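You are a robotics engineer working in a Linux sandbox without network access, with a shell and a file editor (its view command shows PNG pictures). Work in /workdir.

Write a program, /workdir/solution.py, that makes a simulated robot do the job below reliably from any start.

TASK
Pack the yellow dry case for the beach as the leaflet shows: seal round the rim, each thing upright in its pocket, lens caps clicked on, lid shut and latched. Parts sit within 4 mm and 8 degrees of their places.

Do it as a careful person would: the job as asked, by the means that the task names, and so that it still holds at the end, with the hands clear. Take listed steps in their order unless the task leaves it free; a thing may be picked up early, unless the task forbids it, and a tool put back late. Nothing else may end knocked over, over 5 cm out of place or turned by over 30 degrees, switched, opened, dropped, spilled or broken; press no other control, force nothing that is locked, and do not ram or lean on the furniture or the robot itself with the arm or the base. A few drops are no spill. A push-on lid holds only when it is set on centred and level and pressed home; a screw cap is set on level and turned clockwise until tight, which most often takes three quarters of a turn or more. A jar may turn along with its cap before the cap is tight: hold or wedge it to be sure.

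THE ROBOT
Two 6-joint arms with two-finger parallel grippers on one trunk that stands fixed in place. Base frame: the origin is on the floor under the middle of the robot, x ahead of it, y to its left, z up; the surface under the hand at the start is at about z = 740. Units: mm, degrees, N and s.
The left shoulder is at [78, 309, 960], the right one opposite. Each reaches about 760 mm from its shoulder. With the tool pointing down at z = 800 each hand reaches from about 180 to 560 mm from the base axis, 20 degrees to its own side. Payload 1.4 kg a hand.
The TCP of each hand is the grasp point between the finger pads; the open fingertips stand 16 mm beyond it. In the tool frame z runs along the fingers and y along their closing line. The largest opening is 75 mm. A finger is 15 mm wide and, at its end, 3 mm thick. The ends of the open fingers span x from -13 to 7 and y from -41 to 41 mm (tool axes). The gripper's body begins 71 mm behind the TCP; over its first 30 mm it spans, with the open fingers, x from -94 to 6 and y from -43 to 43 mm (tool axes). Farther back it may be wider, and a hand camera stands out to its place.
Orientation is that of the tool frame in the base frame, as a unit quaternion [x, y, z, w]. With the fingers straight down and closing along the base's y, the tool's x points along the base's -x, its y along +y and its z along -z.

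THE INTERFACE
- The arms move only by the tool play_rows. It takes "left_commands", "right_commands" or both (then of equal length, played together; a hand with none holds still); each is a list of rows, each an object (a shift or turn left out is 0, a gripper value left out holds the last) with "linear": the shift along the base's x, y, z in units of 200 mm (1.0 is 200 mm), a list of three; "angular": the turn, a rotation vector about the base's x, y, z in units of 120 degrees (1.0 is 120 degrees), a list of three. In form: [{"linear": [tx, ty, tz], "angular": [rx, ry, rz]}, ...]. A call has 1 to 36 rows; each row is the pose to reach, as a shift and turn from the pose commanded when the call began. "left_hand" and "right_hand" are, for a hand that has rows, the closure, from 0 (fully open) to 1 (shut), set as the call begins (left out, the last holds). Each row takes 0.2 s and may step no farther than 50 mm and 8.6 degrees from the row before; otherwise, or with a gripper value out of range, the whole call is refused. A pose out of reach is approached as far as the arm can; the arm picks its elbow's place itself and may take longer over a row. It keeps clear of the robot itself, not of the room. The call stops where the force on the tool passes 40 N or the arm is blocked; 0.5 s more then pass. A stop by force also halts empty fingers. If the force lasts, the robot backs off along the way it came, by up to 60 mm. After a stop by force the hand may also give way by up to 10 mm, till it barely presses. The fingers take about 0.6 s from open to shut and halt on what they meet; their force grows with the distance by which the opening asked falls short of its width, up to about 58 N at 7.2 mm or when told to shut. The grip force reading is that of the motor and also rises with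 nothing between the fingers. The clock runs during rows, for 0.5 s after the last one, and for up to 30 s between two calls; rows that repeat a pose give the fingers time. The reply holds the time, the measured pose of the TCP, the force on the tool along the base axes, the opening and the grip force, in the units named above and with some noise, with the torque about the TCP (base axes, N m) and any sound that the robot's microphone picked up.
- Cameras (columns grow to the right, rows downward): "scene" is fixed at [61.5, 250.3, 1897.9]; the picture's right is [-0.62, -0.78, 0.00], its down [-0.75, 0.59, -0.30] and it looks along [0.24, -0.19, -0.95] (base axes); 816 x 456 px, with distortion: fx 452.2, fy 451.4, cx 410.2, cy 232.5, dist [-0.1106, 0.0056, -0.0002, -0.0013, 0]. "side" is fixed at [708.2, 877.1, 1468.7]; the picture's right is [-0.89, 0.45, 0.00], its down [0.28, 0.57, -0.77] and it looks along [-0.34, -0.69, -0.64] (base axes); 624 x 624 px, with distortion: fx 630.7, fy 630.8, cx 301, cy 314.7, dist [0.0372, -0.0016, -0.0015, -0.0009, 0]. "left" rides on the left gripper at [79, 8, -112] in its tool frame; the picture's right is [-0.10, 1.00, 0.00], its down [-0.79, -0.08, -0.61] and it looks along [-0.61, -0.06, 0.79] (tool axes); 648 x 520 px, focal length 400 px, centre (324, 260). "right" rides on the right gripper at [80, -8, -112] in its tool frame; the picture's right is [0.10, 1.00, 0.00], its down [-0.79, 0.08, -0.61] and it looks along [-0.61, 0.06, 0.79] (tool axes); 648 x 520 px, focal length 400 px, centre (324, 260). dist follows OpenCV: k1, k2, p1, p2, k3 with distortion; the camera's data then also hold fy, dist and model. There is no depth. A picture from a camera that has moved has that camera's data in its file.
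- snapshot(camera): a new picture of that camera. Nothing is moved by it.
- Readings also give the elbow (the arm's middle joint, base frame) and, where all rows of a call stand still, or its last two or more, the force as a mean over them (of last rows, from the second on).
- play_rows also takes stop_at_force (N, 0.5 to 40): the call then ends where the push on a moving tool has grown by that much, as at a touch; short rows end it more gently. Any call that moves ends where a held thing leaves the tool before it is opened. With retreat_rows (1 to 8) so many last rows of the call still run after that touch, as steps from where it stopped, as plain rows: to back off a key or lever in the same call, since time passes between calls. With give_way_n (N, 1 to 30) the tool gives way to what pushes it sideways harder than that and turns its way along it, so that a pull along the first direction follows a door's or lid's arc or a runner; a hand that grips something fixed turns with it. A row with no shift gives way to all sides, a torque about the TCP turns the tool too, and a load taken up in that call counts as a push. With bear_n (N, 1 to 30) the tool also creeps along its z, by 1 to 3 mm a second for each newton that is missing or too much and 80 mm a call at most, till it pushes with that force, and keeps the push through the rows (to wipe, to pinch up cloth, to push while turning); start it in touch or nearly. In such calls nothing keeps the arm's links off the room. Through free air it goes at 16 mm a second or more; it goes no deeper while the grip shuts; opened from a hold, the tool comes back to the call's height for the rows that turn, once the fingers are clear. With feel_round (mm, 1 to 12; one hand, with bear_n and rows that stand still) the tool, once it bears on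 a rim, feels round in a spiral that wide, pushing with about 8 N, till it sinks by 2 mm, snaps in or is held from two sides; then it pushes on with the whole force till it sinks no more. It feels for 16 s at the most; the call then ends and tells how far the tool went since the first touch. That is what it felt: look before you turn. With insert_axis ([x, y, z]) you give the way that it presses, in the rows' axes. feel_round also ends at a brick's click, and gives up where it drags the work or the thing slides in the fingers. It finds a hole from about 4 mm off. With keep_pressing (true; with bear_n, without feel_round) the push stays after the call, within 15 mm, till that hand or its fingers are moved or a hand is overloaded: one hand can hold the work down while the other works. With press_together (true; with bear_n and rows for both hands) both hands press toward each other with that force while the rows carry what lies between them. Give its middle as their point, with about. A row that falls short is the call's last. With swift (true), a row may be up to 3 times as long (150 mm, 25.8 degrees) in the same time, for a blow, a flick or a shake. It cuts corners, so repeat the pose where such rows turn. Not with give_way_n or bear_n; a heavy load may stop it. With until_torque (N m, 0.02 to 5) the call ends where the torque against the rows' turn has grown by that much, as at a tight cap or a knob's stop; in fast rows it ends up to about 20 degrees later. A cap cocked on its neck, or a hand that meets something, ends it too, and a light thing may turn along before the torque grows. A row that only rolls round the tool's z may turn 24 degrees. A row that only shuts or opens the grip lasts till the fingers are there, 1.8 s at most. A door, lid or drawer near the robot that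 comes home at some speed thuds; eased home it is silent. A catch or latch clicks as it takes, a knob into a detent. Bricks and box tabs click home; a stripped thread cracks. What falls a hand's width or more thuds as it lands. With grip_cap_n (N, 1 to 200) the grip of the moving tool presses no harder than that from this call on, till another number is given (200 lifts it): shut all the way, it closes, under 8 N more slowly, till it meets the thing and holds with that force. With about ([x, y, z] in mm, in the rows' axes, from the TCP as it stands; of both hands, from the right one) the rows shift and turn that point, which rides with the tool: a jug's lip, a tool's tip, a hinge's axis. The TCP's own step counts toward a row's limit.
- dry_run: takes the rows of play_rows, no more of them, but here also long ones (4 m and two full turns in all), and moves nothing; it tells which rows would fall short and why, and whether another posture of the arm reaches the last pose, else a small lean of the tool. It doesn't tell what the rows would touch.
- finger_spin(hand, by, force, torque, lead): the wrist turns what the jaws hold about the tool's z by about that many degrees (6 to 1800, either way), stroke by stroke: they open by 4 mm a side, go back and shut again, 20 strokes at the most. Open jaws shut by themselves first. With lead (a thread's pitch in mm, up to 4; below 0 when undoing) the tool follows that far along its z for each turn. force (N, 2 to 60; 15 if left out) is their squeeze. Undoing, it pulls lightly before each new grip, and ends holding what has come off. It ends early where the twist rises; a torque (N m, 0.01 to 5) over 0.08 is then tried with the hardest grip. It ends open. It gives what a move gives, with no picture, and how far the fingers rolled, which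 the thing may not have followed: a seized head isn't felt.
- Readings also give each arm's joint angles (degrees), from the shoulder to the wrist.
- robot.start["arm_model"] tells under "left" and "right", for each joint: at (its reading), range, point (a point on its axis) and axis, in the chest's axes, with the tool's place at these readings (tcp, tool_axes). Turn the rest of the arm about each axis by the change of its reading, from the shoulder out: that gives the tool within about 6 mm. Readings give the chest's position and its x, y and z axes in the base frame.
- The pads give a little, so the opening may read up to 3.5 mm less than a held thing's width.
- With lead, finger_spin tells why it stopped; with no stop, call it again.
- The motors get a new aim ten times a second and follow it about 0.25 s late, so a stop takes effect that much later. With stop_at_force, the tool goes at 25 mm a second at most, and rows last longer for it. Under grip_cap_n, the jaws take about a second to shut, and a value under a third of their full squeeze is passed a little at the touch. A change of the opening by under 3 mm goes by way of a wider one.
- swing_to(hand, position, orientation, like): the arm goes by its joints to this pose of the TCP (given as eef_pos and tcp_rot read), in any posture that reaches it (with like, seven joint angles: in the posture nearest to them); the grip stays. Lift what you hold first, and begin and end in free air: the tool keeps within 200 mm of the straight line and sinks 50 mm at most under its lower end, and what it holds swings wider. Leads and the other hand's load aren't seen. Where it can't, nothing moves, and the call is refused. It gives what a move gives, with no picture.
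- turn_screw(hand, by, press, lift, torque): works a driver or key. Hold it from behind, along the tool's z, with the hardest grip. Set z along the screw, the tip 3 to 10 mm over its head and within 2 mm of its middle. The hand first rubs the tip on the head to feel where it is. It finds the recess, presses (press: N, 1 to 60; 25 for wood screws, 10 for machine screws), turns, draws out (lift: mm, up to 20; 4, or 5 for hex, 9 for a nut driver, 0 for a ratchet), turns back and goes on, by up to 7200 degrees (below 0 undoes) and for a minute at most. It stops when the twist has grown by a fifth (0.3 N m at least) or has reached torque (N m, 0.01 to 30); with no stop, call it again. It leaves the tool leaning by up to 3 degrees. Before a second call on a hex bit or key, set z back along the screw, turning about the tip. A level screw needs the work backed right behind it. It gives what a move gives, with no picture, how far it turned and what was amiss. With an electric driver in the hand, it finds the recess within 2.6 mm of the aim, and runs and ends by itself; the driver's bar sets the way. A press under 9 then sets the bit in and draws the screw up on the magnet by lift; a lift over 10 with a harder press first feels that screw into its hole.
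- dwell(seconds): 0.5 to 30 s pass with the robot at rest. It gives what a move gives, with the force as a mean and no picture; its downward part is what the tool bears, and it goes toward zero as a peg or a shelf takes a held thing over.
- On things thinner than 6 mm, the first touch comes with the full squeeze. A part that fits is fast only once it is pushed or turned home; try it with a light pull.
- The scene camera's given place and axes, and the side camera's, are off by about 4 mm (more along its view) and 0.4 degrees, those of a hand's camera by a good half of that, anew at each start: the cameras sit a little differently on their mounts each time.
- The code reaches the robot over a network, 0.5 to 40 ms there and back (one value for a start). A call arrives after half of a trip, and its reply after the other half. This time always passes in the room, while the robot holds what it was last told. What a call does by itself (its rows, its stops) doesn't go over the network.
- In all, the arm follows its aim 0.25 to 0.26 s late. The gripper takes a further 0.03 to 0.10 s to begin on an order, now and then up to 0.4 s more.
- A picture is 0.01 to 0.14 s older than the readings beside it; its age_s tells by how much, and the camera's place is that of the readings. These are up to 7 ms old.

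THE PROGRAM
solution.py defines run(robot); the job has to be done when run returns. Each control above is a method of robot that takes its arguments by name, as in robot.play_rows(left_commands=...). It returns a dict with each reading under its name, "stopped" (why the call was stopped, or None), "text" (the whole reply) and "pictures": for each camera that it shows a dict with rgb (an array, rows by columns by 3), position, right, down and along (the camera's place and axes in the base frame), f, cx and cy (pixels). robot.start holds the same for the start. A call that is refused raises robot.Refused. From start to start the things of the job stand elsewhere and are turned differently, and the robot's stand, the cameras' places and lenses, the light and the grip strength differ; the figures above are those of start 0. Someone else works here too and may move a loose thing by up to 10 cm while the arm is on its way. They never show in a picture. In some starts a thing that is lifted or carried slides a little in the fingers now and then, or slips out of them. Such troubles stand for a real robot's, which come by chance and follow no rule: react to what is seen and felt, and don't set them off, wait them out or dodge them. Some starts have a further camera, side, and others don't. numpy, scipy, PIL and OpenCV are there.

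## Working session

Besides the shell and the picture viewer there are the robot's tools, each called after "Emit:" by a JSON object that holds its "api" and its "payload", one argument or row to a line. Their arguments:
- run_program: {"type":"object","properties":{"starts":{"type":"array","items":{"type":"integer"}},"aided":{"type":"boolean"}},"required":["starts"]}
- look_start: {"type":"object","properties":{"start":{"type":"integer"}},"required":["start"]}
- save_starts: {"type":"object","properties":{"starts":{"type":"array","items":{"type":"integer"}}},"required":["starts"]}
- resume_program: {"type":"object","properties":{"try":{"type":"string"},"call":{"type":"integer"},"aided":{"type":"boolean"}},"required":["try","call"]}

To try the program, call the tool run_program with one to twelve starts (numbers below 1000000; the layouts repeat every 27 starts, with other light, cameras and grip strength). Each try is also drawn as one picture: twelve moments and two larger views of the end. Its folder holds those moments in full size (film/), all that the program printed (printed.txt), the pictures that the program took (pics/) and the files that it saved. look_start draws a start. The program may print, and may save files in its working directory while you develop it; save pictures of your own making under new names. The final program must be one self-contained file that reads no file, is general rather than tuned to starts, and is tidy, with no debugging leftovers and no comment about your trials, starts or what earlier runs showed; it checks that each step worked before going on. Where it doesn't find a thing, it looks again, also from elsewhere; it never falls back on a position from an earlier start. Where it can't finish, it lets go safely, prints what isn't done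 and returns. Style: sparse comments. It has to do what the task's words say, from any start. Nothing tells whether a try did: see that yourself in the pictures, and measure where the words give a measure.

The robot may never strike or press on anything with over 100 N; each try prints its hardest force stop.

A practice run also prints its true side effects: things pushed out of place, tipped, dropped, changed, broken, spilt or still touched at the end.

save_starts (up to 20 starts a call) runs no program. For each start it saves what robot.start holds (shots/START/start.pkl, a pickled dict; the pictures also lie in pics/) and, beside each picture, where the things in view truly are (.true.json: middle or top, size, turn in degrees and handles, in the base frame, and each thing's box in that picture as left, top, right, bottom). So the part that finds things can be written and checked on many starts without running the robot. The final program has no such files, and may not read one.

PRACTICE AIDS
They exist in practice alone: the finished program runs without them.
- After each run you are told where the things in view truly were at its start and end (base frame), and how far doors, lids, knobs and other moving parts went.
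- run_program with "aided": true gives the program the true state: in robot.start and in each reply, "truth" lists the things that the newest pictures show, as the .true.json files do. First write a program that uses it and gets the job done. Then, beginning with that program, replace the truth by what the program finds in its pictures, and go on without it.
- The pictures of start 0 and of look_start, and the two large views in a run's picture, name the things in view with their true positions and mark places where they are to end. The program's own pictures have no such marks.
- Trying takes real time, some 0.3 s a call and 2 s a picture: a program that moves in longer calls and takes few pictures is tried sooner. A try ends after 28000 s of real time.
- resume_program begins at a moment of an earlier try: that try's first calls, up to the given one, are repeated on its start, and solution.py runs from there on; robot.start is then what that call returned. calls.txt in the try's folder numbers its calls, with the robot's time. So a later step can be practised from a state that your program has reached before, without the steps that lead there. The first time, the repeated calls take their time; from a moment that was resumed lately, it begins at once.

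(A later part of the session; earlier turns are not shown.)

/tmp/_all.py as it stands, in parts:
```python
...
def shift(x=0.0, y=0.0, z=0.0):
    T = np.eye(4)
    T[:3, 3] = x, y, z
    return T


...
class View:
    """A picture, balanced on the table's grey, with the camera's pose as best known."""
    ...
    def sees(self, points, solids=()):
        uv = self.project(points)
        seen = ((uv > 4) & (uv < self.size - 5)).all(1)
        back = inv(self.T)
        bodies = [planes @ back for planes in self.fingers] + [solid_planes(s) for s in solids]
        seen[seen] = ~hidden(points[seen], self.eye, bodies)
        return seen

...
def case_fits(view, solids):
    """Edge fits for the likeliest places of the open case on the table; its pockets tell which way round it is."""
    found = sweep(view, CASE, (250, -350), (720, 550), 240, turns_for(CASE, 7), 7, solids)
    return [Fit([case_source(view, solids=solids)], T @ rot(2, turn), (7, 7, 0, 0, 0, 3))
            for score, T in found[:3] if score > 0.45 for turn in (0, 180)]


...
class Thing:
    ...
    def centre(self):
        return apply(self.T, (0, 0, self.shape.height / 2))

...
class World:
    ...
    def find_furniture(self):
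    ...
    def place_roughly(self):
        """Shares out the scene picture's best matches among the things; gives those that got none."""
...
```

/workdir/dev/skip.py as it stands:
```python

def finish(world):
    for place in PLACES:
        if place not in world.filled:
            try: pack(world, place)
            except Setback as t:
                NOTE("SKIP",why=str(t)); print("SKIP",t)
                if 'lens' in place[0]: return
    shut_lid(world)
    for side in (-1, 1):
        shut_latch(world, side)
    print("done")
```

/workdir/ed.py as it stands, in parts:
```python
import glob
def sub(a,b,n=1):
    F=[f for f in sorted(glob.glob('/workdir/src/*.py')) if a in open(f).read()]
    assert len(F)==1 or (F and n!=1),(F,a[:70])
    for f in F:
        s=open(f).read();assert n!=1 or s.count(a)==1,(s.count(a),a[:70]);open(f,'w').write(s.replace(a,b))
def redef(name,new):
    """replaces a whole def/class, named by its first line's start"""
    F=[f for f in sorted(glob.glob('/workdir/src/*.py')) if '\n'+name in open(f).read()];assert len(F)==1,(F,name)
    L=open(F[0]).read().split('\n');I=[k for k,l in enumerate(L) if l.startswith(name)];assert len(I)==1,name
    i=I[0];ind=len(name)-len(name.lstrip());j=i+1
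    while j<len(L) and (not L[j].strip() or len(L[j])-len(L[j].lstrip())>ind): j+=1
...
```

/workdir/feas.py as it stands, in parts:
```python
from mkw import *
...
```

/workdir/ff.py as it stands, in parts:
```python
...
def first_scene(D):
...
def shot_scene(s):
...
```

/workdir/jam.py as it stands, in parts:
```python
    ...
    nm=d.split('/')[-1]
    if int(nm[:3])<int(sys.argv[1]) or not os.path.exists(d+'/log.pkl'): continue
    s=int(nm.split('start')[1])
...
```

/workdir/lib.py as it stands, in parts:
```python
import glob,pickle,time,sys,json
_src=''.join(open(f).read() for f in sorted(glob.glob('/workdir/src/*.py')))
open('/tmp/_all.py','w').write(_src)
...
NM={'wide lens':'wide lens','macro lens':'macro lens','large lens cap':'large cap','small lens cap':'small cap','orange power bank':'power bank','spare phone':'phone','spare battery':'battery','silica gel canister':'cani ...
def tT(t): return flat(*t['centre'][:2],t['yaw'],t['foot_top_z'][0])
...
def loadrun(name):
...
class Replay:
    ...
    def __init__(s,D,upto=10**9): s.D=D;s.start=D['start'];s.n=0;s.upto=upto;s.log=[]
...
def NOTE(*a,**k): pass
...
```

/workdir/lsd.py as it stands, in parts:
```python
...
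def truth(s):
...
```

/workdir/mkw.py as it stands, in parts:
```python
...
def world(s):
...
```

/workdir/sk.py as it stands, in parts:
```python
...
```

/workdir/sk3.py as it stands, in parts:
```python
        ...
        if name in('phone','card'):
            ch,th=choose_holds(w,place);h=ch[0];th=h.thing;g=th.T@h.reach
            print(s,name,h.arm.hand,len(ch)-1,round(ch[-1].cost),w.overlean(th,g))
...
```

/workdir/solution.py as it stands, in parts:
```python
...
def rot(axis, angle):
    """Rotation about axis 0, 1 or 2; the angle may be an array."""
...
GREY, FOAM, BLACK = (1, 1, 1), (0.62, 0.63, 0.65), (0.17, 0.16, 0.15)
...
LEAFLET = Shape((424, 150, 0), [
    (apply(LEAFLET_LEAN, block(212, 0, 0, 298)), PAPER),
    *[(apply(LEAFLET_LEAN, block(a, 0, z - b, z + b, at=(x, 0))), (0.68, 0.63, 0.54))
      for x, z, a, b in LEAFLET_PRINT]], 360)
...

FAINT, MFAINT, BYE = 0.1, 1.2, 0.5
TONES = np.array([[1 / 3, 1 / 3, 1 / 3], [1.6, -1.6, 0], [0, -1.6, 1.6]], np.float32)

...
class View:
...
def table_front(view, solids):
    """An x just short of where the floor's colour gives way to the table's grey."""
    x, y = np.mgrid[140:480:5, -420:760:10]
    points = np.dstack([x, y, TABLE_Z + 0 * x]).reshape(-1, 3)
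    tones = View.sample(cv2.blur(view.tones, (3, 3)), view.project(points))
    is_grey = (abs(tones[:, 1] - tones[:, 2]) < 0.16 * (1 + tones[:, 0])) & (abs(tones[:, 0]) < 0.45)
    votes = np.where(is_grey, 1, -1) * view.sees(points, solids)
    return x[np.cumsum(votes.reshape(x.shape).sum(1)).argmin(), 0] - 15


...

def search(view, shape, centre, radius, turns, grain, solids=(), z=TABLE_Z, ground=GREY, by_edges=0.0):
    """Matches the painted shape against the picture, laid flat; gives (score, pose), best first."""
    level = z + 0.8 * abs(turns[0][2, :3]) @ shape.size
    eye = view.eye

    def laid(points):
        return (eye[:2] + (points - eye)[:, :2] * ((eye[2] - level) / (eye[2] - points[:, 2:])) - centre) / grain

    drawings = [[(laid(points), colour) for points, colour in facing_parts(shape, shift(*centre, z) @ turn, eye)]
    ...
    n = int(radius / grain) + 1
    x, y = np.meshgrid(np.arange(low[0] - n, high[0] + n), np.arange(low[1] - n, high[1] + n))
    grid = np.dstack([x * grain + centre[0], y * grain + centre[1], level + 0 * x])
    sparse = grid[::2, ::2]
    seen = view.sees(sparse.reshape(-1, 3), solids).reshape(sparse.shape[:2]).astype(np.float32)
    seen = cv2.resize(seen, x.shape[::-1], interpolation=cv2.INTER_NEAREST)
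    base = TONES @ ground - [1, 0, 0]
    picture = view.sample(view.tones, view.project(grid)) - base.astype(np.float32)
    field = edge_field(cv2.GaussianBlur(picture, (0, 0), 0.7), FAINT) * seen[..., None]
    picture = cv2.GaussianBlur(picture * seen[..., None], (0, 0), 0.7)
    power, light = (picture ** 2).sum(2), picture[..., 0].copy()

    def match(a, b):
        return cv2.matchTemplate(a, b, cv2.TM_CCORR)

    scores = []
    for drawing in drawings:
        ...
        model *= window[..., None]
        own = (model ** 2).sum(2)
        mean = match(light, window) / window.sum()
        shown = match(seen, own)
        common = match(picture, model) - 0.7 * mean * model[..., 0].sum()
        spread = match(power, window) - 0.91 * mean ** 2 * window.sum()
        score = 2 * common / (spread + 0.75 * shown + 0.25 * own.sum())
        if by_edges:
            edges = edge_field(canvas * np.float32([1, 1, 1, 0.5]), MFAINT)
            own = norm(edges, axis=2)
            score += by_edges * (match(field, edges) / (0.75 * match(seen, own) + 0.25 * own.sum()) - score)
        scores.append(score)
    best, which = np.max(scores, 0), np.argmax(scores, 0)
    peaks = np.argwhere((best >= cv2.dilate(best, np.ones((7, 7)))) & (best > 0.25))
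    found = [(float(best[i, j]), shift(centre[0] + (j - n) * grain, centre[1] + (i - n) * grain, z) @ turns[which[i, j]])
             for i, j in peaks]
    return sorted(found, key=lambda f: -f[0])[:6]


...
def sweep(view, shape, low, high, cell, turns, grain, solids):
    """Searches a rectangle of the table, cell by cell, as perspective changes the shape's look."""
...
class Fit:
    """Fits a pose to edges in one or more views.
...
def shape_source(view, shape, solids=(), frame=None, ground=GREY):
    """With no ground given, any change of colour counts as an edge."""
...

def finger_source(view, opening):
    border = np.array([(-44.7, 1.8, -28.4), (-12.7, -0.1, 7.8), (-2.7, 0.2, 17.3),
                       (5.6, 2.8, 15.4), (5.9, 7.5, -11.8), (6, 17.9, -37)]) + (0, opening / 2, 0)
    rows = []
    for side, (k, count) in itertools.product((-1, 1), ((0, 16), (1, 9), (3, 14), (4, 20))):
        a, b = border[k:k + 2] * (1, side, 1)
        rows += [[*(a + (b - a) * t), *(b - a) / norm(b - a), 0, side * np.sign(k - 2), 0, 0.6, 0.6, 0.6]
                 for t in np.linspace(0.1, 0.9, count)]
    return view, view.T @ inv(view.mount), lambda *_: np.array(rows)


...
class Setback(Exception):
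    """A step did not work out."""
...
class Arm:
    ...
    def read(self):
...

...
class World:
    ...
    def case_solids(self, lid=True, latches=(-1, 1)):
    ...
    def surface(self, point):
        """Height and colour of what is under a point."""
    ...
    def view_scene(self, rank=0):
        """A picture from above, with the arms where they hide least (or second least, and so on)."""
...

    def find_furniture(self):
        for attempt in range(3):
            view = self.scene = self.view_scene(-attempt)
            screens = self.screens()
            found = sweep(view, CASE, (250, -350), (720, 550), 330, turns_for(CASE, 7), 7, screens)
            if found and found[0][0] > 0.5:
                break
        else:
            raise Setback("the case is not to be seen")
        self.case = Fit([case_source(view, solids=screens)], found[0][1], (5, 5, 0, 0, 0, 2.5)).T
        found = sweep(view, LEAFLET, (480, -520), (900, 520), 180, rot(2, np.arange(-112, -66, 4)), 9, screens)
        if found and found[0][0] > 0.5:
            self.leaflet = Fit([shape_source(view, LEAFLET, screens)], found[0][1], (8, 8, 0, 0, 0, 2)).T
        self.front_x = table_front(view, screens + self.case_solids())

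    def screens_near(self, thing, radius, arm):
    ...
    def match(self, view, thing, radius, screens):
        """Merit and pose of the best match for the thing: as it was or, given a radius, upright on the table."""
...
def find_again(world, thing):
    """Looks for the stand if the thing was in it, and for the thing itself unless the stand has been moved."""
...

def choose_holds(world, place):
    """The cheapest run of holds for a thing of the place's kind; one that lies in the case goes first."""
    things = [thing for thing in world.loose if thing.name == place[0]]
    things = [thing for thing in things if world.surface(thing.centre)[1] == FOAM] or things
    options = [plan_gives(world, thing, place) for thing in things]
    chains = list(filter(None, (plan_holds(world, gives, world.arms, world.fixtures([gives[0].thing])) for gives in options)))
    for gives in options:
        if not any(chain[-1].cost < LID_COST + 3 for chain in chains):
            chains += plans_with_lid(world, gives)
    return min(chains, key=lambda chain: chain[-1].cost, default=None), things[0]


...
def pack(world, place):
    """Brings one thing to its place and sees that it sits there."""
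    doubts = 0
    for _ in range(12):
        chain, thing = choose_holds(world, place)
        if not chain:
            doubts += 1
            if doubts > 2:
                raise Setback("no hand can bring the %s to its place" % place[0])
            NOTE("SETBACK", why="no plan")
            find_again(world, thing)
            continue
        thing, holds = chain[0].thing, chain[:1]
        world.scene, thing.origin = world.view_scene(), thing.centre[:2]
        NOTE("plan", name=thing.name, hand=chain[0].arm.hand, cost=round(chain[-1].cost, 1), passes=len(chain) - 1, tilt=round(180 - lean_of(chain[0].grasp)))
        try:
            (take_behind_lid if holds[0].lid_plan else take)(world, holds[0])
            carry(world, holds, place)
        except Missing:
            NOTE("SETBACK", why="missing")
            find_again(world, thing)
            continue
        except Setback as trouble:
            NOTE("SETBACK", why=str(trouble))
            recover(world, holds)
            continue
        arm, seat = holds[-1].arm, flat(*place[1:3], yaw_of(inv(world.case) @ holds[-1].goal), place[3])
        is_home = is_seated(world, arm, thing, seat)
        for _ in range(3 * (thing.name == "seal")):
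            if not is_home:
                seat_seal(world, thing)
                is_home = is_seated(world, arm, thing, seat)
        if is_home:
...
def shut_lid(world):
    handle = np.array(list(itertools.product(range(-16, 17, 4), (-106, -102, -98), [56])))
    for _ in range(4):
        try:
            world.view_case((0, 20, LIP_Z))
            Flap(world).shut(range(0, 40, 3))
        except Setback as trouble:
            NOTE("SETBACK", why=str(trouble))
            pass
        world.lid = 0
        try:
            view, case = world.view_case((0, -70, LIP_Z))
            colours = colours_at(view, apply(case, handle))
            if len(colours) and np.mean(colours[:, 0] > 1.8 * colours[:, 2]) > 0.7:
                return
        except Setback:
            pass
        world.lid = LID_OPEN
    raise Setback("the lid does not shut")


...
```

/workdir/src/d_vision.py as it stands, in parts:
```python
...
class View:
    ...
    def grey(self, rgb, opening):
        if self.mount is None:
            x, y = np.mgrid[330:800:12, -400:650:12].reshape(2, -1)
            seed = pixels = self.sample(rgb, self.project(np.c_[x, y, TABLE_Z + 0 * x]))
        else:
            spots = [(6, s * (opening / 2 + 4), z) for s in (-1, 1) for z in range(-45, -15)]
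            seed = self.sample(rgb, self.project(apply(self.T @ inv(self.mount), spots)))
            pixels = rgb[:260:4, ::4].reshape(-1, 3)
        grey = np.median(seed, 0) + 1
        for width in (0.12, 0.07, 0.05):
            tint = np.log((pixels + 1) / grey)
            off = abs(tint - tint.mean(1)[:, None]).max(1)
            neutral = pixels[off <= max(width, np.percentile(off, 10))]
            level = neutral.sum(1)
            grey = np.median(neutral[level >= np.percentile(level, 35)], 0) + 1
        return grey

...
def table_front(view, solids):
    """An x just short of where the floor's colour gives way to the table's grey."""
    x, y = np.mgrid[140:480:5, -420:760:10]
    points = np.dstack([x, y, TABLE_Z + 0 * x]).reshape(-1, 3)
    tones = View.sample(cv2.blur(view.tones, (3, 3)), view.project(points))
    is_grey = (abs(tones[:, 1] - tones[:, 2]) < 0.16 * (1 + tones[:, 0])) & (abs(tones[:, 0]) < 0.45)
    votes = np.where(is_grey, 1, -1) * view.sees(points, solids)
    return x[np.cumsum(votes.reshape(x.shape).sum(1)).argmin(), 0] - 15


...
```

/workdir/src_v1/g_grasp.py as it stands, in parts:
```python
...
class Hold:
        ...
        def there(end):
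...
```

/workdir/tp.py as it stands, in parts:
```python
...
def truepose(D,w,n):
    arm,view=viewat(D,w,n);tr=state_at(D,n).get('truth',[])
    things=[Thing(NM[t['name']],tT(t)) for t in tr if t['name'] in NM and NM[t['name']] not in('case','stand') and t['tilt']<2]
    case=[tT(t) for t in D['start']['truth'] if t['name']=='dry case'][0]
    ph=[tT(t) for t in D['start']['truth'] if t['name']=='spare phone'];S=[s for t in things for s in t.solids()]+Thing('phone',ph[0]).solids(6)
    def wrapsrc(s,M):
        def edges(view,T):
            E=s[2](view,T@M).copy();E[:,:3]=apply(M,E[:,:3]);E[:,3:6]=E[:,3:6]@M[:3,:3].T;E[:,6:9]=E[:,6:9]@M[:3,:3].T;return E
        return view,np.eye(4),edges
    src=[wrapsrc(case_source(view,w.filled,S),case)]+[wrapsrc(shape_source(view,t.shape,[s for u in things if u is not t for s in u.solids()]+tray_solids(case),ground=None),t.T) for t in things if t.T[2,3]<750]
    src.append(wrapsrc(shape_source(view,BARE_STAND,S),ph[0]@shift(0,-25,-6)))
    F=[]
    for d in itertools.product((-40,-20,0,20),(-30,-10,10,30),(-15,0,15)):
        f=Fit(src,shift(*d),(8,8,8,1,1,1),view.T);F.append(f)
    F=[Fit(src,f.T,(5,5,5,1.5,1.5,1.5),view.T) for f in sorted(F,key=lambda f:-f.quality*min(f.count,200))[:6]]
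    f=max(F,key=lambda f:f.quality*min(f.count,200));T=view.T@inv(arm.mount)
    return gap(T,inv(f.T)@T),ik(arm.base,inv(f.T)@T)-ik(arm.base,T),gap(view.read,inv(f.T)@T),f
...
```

```bash
cd /workdir; export OMP_NUM_THREADS=1; python3 - <<'E'
from ed import *
sub('''    is_grey = (abs(tones[:, 1] - tones[:, 2]) < 0.16 * (1 + tones[:, 0])) & (abs(tones[:, 0]) < 0.45)
    votes = np.where(is_grey, 1, -1) * view.sees(points, solids)
''','''    seen, warmth = view.sees(points, solids), (tones[:, 1] - tones[:, 2]) / (1.01 + tones[:, 0])
    usual = np.median(np.r_[0, warmth[seen & (points[:, 0] > 390)]])
    votes = np.where((abs(warmth - usual) < 0.16) & (abs(tones[:, 0]) < 0.45), 1, -1) * seen
''')
E
cat > ff3.py <<'E'
from ff import *
import os,lib
if sys.argv[1]=='new': exec(compile(lib._src.replace('np.mgrid[330:800:12, -400:650:12]','np.mgrid[330:660:10, -300:600:10]'),'x','exec'),globals())
names=[d.split('/')[-1] for d in sorted(glob.glob('runs/02[578]*')+glob.glob('runs/031*')) if os.path.exists(d+'/log.pkl')]+['133','127','128','150']
tot=np.zeros(3,int)
for nm in names:
    w,v,C=first_scene(loadrun(nm)) if '_' in nm else shot_scene(int(nm));s=int(nm.split('start')[-1]);v=View(v.picture,v.T)
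    w.view_scene=lambda r=0:v;w.find_furniture();un=w.place_roughly()
    tr=[(NM[t['name']],np.array(t['centre'][:2])) for k in (s%27,s%27+108,s%27+135) for t in truth(k) if t['name'] in NM]
    tr+=[('stand',(tT(t)@shift(0,-25))[:2,3]) for t in truth(s%27) if t['name']=='spare phone']
    wrong=[t.name for t in w.loose if min(norm(t.centre[:2]-c) for n,c in tr+[(t.name,0)] if n==t.name)>30];fx=min(c[0] for n,c in tr)-w.front_x
    tot+=len(wrong),len(un),w.leaflet is None
    if wrong or un or fx<25 or fx>95 or w.leaflet is None: print(nm[-7:],wrong,[t.name for t in un],int(fx),'NOLEAF'*(w.leaflet is None),end=' | ')
print(len(names),tot)
E
(python3 - old < ff3.py > /tmp/a.txt & python3 - new < ff3.py > /tmp/b.txt; wait); cat /tmp/a.txt /tmp/b.txt
```

```text
Still running in the background as job /tmp/bash_jobs.1000/d6ebad382648 (pid 11351).
```

```bash
cat /tmp/a.txt /tmp/b.txt | tr -d "'"
```

```text
start27 [canister] [] 47  | start36 [] [] 100  | start41 [macro lens, battery] [] 47  | start43 [wide lens, small cap] [] 66  | start45 [large cap, card reader] [] 50  | start47 [macro lens, battery, battery] [] 43  | start20 [battery] [] 63  | start26 [canister] [] 46  | start41 [macro lens, battery] [] 47  | start16 [wide lens] [] 56  | start20 [battery] [] 63  | start26 [canister] [] 46  | start38 [macro lens, small cap] [] 70  | start46 [wide lens, macro lens] [] 38  | 133 [seal, large cap, macro lens, wide lens] [] 49  | 127 [canister, wide lens, battery, battery] [] 8  | 128 [stand, seal, battery, wide lens, power bank] [] 23 NOLEAF | 150 [stand, seal, macro lens, power bank, wide lens] [] 72  | 52 [39  0  1]
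start27 [canister] [] 47  | start36 [] [] 100  | start41 [macro lens, battery] [] 47  | start43 [wide lens, small cap] [] 66  | start45 [large cap, card reader] [] 50  | start47 [macro lens, battery, battery] [] 43  | start20 [battery] [] 63  | start26 [canister] [] 46  | start41 [macro lens, battery] [] 47  | start16 [wide lens] [] 56  | start20 [battery] [] 63  | start21 [macro lens] [] 87  | start26 [canister] [] 46  | start38 [macro lens, small cap] [] 70  | start46 [wide lens, macro lens] [] 38  | 133 [seal, large cap, macro lens, wide lens] [] 49  | 127 [wide lens, battery] [] 13  | 128 [stand, seal, canister, wide lens] [] 23 NOLEAF | 150 [stand, seal, macro lens, power bank, wide lens] [] 72  | 52 [37  0  1]
```

```bash
cd /workdir; export OMP_NUM_THREADS=1; python3 - <<'E'
from ed import *
sub('np.mgrid[330:800:12, -400:650:12]','np.mgrid[330:660:10, -300:600:10]')
sub("np.cumsum(votes.reshape(x.shape).sum(1))","np.cumsum(votes.reshape(x.shape).sum(1) + 10)")
redef('    def find_furniture','''
    def find_furniture(self):
        sightings = []
        for attempt in range(3):
            view, screens = self.view_scene(-attempt), self.screens()
            sightings += [(fit, view, screens) for fit in case_fits(view, screens)]
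            self.leaflet = leaflet_pose(view, screens) if self.leaflet is None else self.leaflet
            if self.leaflet is not None and any(fit.quality > 0.55 for fit, _, _ in sightings):
                break
        if not sightings:
            raise Setback("the case is not to be seen")
        fit, self.scene, screens = max(sightings, key=lambda s: s[0].quality)
        self.case = fit.T
        self.front_x = table_front(self.scene, screens + self.case_solids())
''')
sub('''def finger_source(''','''def leaflet_pose(view, solids):
    found = sweep(view, LEAFLET, (480, -520), (900, 520), 180, rot(2, np.arange(-112, -66, 4)), 9, solids)
    if not found or found[0][0] < 0.5:
        return None
    return Fit([shape_source(view, LEAFLET, solids)], found[0][1], (8, 8, 0, 0, 0, 2)).T


def finger_source(''')
E
cat > /tmp/t.py <<'E'
from ff import *
for l in range(27):
    o=[]
    for s in (l,l+108,l+135):
        w,v,C=shot_scene(s);w.case=C;o.append(int(table_front(v,w.screens()+w.case_solids())))
    print(l,o,int(min(t['centre'][0] for k in (l,l+108,l+135) for t in truth(k) if t['name'] in NM)),end=' | ')
E
python3 - < /tmp/t.py; cat src/*.py dev/rec.py dev/skip.py > solution.py
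```

```text
0 [125, 135, 125] 207 | 1 [280, 275, 280] 341 | 2 [225, 225, 220] 308 | 3 [225, 230, 230] 283 | 4 [235, 235, 230] 316 | 5 [240, 230, 225] 285 | 6 [185, 185, 170] 236 | 7 [230, 230, 235] 298 | 8 [180, 185, 180] 249 | 9 [280, 280, 275] 375 | 10 [235, 235, 235] 306 | 11 [175, 175, 190] 250 | 12 [275, 290, 280] 346 | 13 [180, 180, 170] 224 | 14 [155, 125, 160] 197 | 15 [180, 185, 180] 252 | 16 [275, 280, 285] 336 | 17 [180, 185, 170] 225 | 18 [180, 170, 175] 225 | 19 [130, 125, 125] 163 | 20 [125, 125, 125] 198 | 21 [240, 235, 220] 327 | 22 [125, 175, 175] 236 | 23 [275, 280, 280] 342 | 24 [215, 230, 220] 294 | 25 [225, 225, 225] 274 | 26 [275, 275, 285] 321 | 
```

```bash
cd /workdir; export OMP_NUM_THREADS=1; python3 - <<'E'
from ed import *
sub('FAINT, MFAINT, BYE = 0.1, 1.2, 0.5\n','')
sub(', FAINT) * seen',', 0.1) * seen')
sub(', MFAINT)',', 1.2)')
sub('by_edges=0.0','by_edges=False')
sub("score += by_edges * (match(field, edges) / (0.75 * match(seen, own) + 0.25 * own.sum()) - score)","score = (score + match(field, edges) / (0.75 * match(seen, own) + 0.25 * own.sum())) / 2")
sub(', BYE)',', by_edges=True)',0)
sub('''        except Setback as trouble:
            NOTE("SETBACK", why=str(trouble))
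            recover''','''        except Setback:
            recover''')
sub('''            NOTE("SETBACK", why="missing")
''','')
sub('''    """The cheapest run of holds for a thing of the place's kind; one that lies in the case goes first."""
    things = [thing for thing in world.loose if thing.name == place[0]]
    things = [thing for thing in things if world.surface(thing.centre)[1] == FOAM] or things
''','''    """The cheapest run of holds that brings one of the things to the place; or None."""
''')
sub("def choose_holds(world, place):","def choose_holds(world, things, place):")
sub("default=None), things[0]","default=None)")
sub('''        chain, thing = choose_holds(world, place)
''','''        things = [thing for thing in world.loose if thing.name == place[0]]
        things = [thing for thing in things if world.surface(thing.centre)[1] == FOAM] or things
        chain = choose_holds(world, things, place)
''')
sub('''            NOTE("SETBACK", why="no plan")
            find_again(world, thing)''','''            NOTE("SETBACK", why="no plan")
            find_again(world, things[0])''')
sub('''"""Brings one thing to its place and sees that it sits there."""''','''"""Brings one thing to its place and sees that it sits there; one that lies loose in the case goes first."""''')
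E
cat >> dev/rec.py <<'E'
def _sb(s,why): Exception.__init__(s,why); NOTE("SETBACK",why=why)
Setback.__init__=_sb
E
cat >> lib.py <<'E'
def choose(w,place):
    th=[t for t in w.loose if t.name==place[0]];return choose_holds(w,th,place),th[0]
E
sed -i 's/choose_holds(w,place)/choose(w,place)/' sk.py sk3.py feas.py
cat > final.py <<'E'
import glob,re,ast,builtins,sys
s=''.join(open(f).read() for f in sorted(glob.glob('/workdir/src/*.py')))
s=re.sub(r'^ *NOTE\(.*\n','',s,flags=re.M);t=ast.parse(s)
open(sys.argv[1],'w').write(s)
loads={n.id for n in ast.walk(t) if isinstance(n,ast.Name) and isinstance(n.ctx,ast.Load)}|{n.attr for n in ast.walk(t) if isinstance(n,ast.Attribute) and isinstance(n.ctx,ast.Load)}
defs={n.id for n in ast.walk(t) if isinstance(n,ast.Name) and isinstance(n.ctx,ast.Store)}|{n.name for n in ast.walk(t) if isinstance(n,(ast.FunctionDef,ast.ClassDef))}|{(a.asname or a.name) for n in ast.walk(t) if isinstance(n,(ast.Import,ast.ImportFrom)) for a in n.names}|{n.arg for n in ast.walk(t) if isinstance(n,ast.arg)}|{n.name for n in ast.walk(t) if isinstance(n,ast.ExceptHandler) and n.name}
print('unused',(defs|{n.attr for n in ast.walk(t) if isinstance(n,ast.Attribute) and isinstance(n.ctx,ast.Store)})-loads)
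print('undefined',{n.id for n in ast.walk(t) if isinstance(n,ast.Name)}-defs-set(dir(builtins)))
for f in ast.walk(t):
    if isinstance(f,ast.FunctionDef):
        L={n.id for n in ast.walk(f) if isinstance(n,ast.Name) and isinstance(n.ctx,ast.Load)}
        S={n.id for n in ast.walk(f) if isinstance(n,ast.Name) and isinstance(n.ctx,ast.Store)}|{a.arg for a in f.args.args}
        if S-L-{'_'}: print(f.name,S-L-{'_'})
print(len(s.split('\n')),'lines; over 120:',sum(len(l)>120 for l in s.split('\n')))
E
python3 - /tmp/final.py < final.py; cat src/*.py dev/rec.py dev/skip.py > solution.py; python3 - 3 < feas.py
```

```text
unused {'_', 'force', '__init__', 'run'}
undefined set()
explore {'self'}
fit_mount {'self'}
2730 lines; over 120: 41
3 phone c=9 t=1 skew=0 r65/9 l45/9 | card c=12 t=97 skew=12 l35/2 | card c=19 t=17 skew=16 l40/2
```

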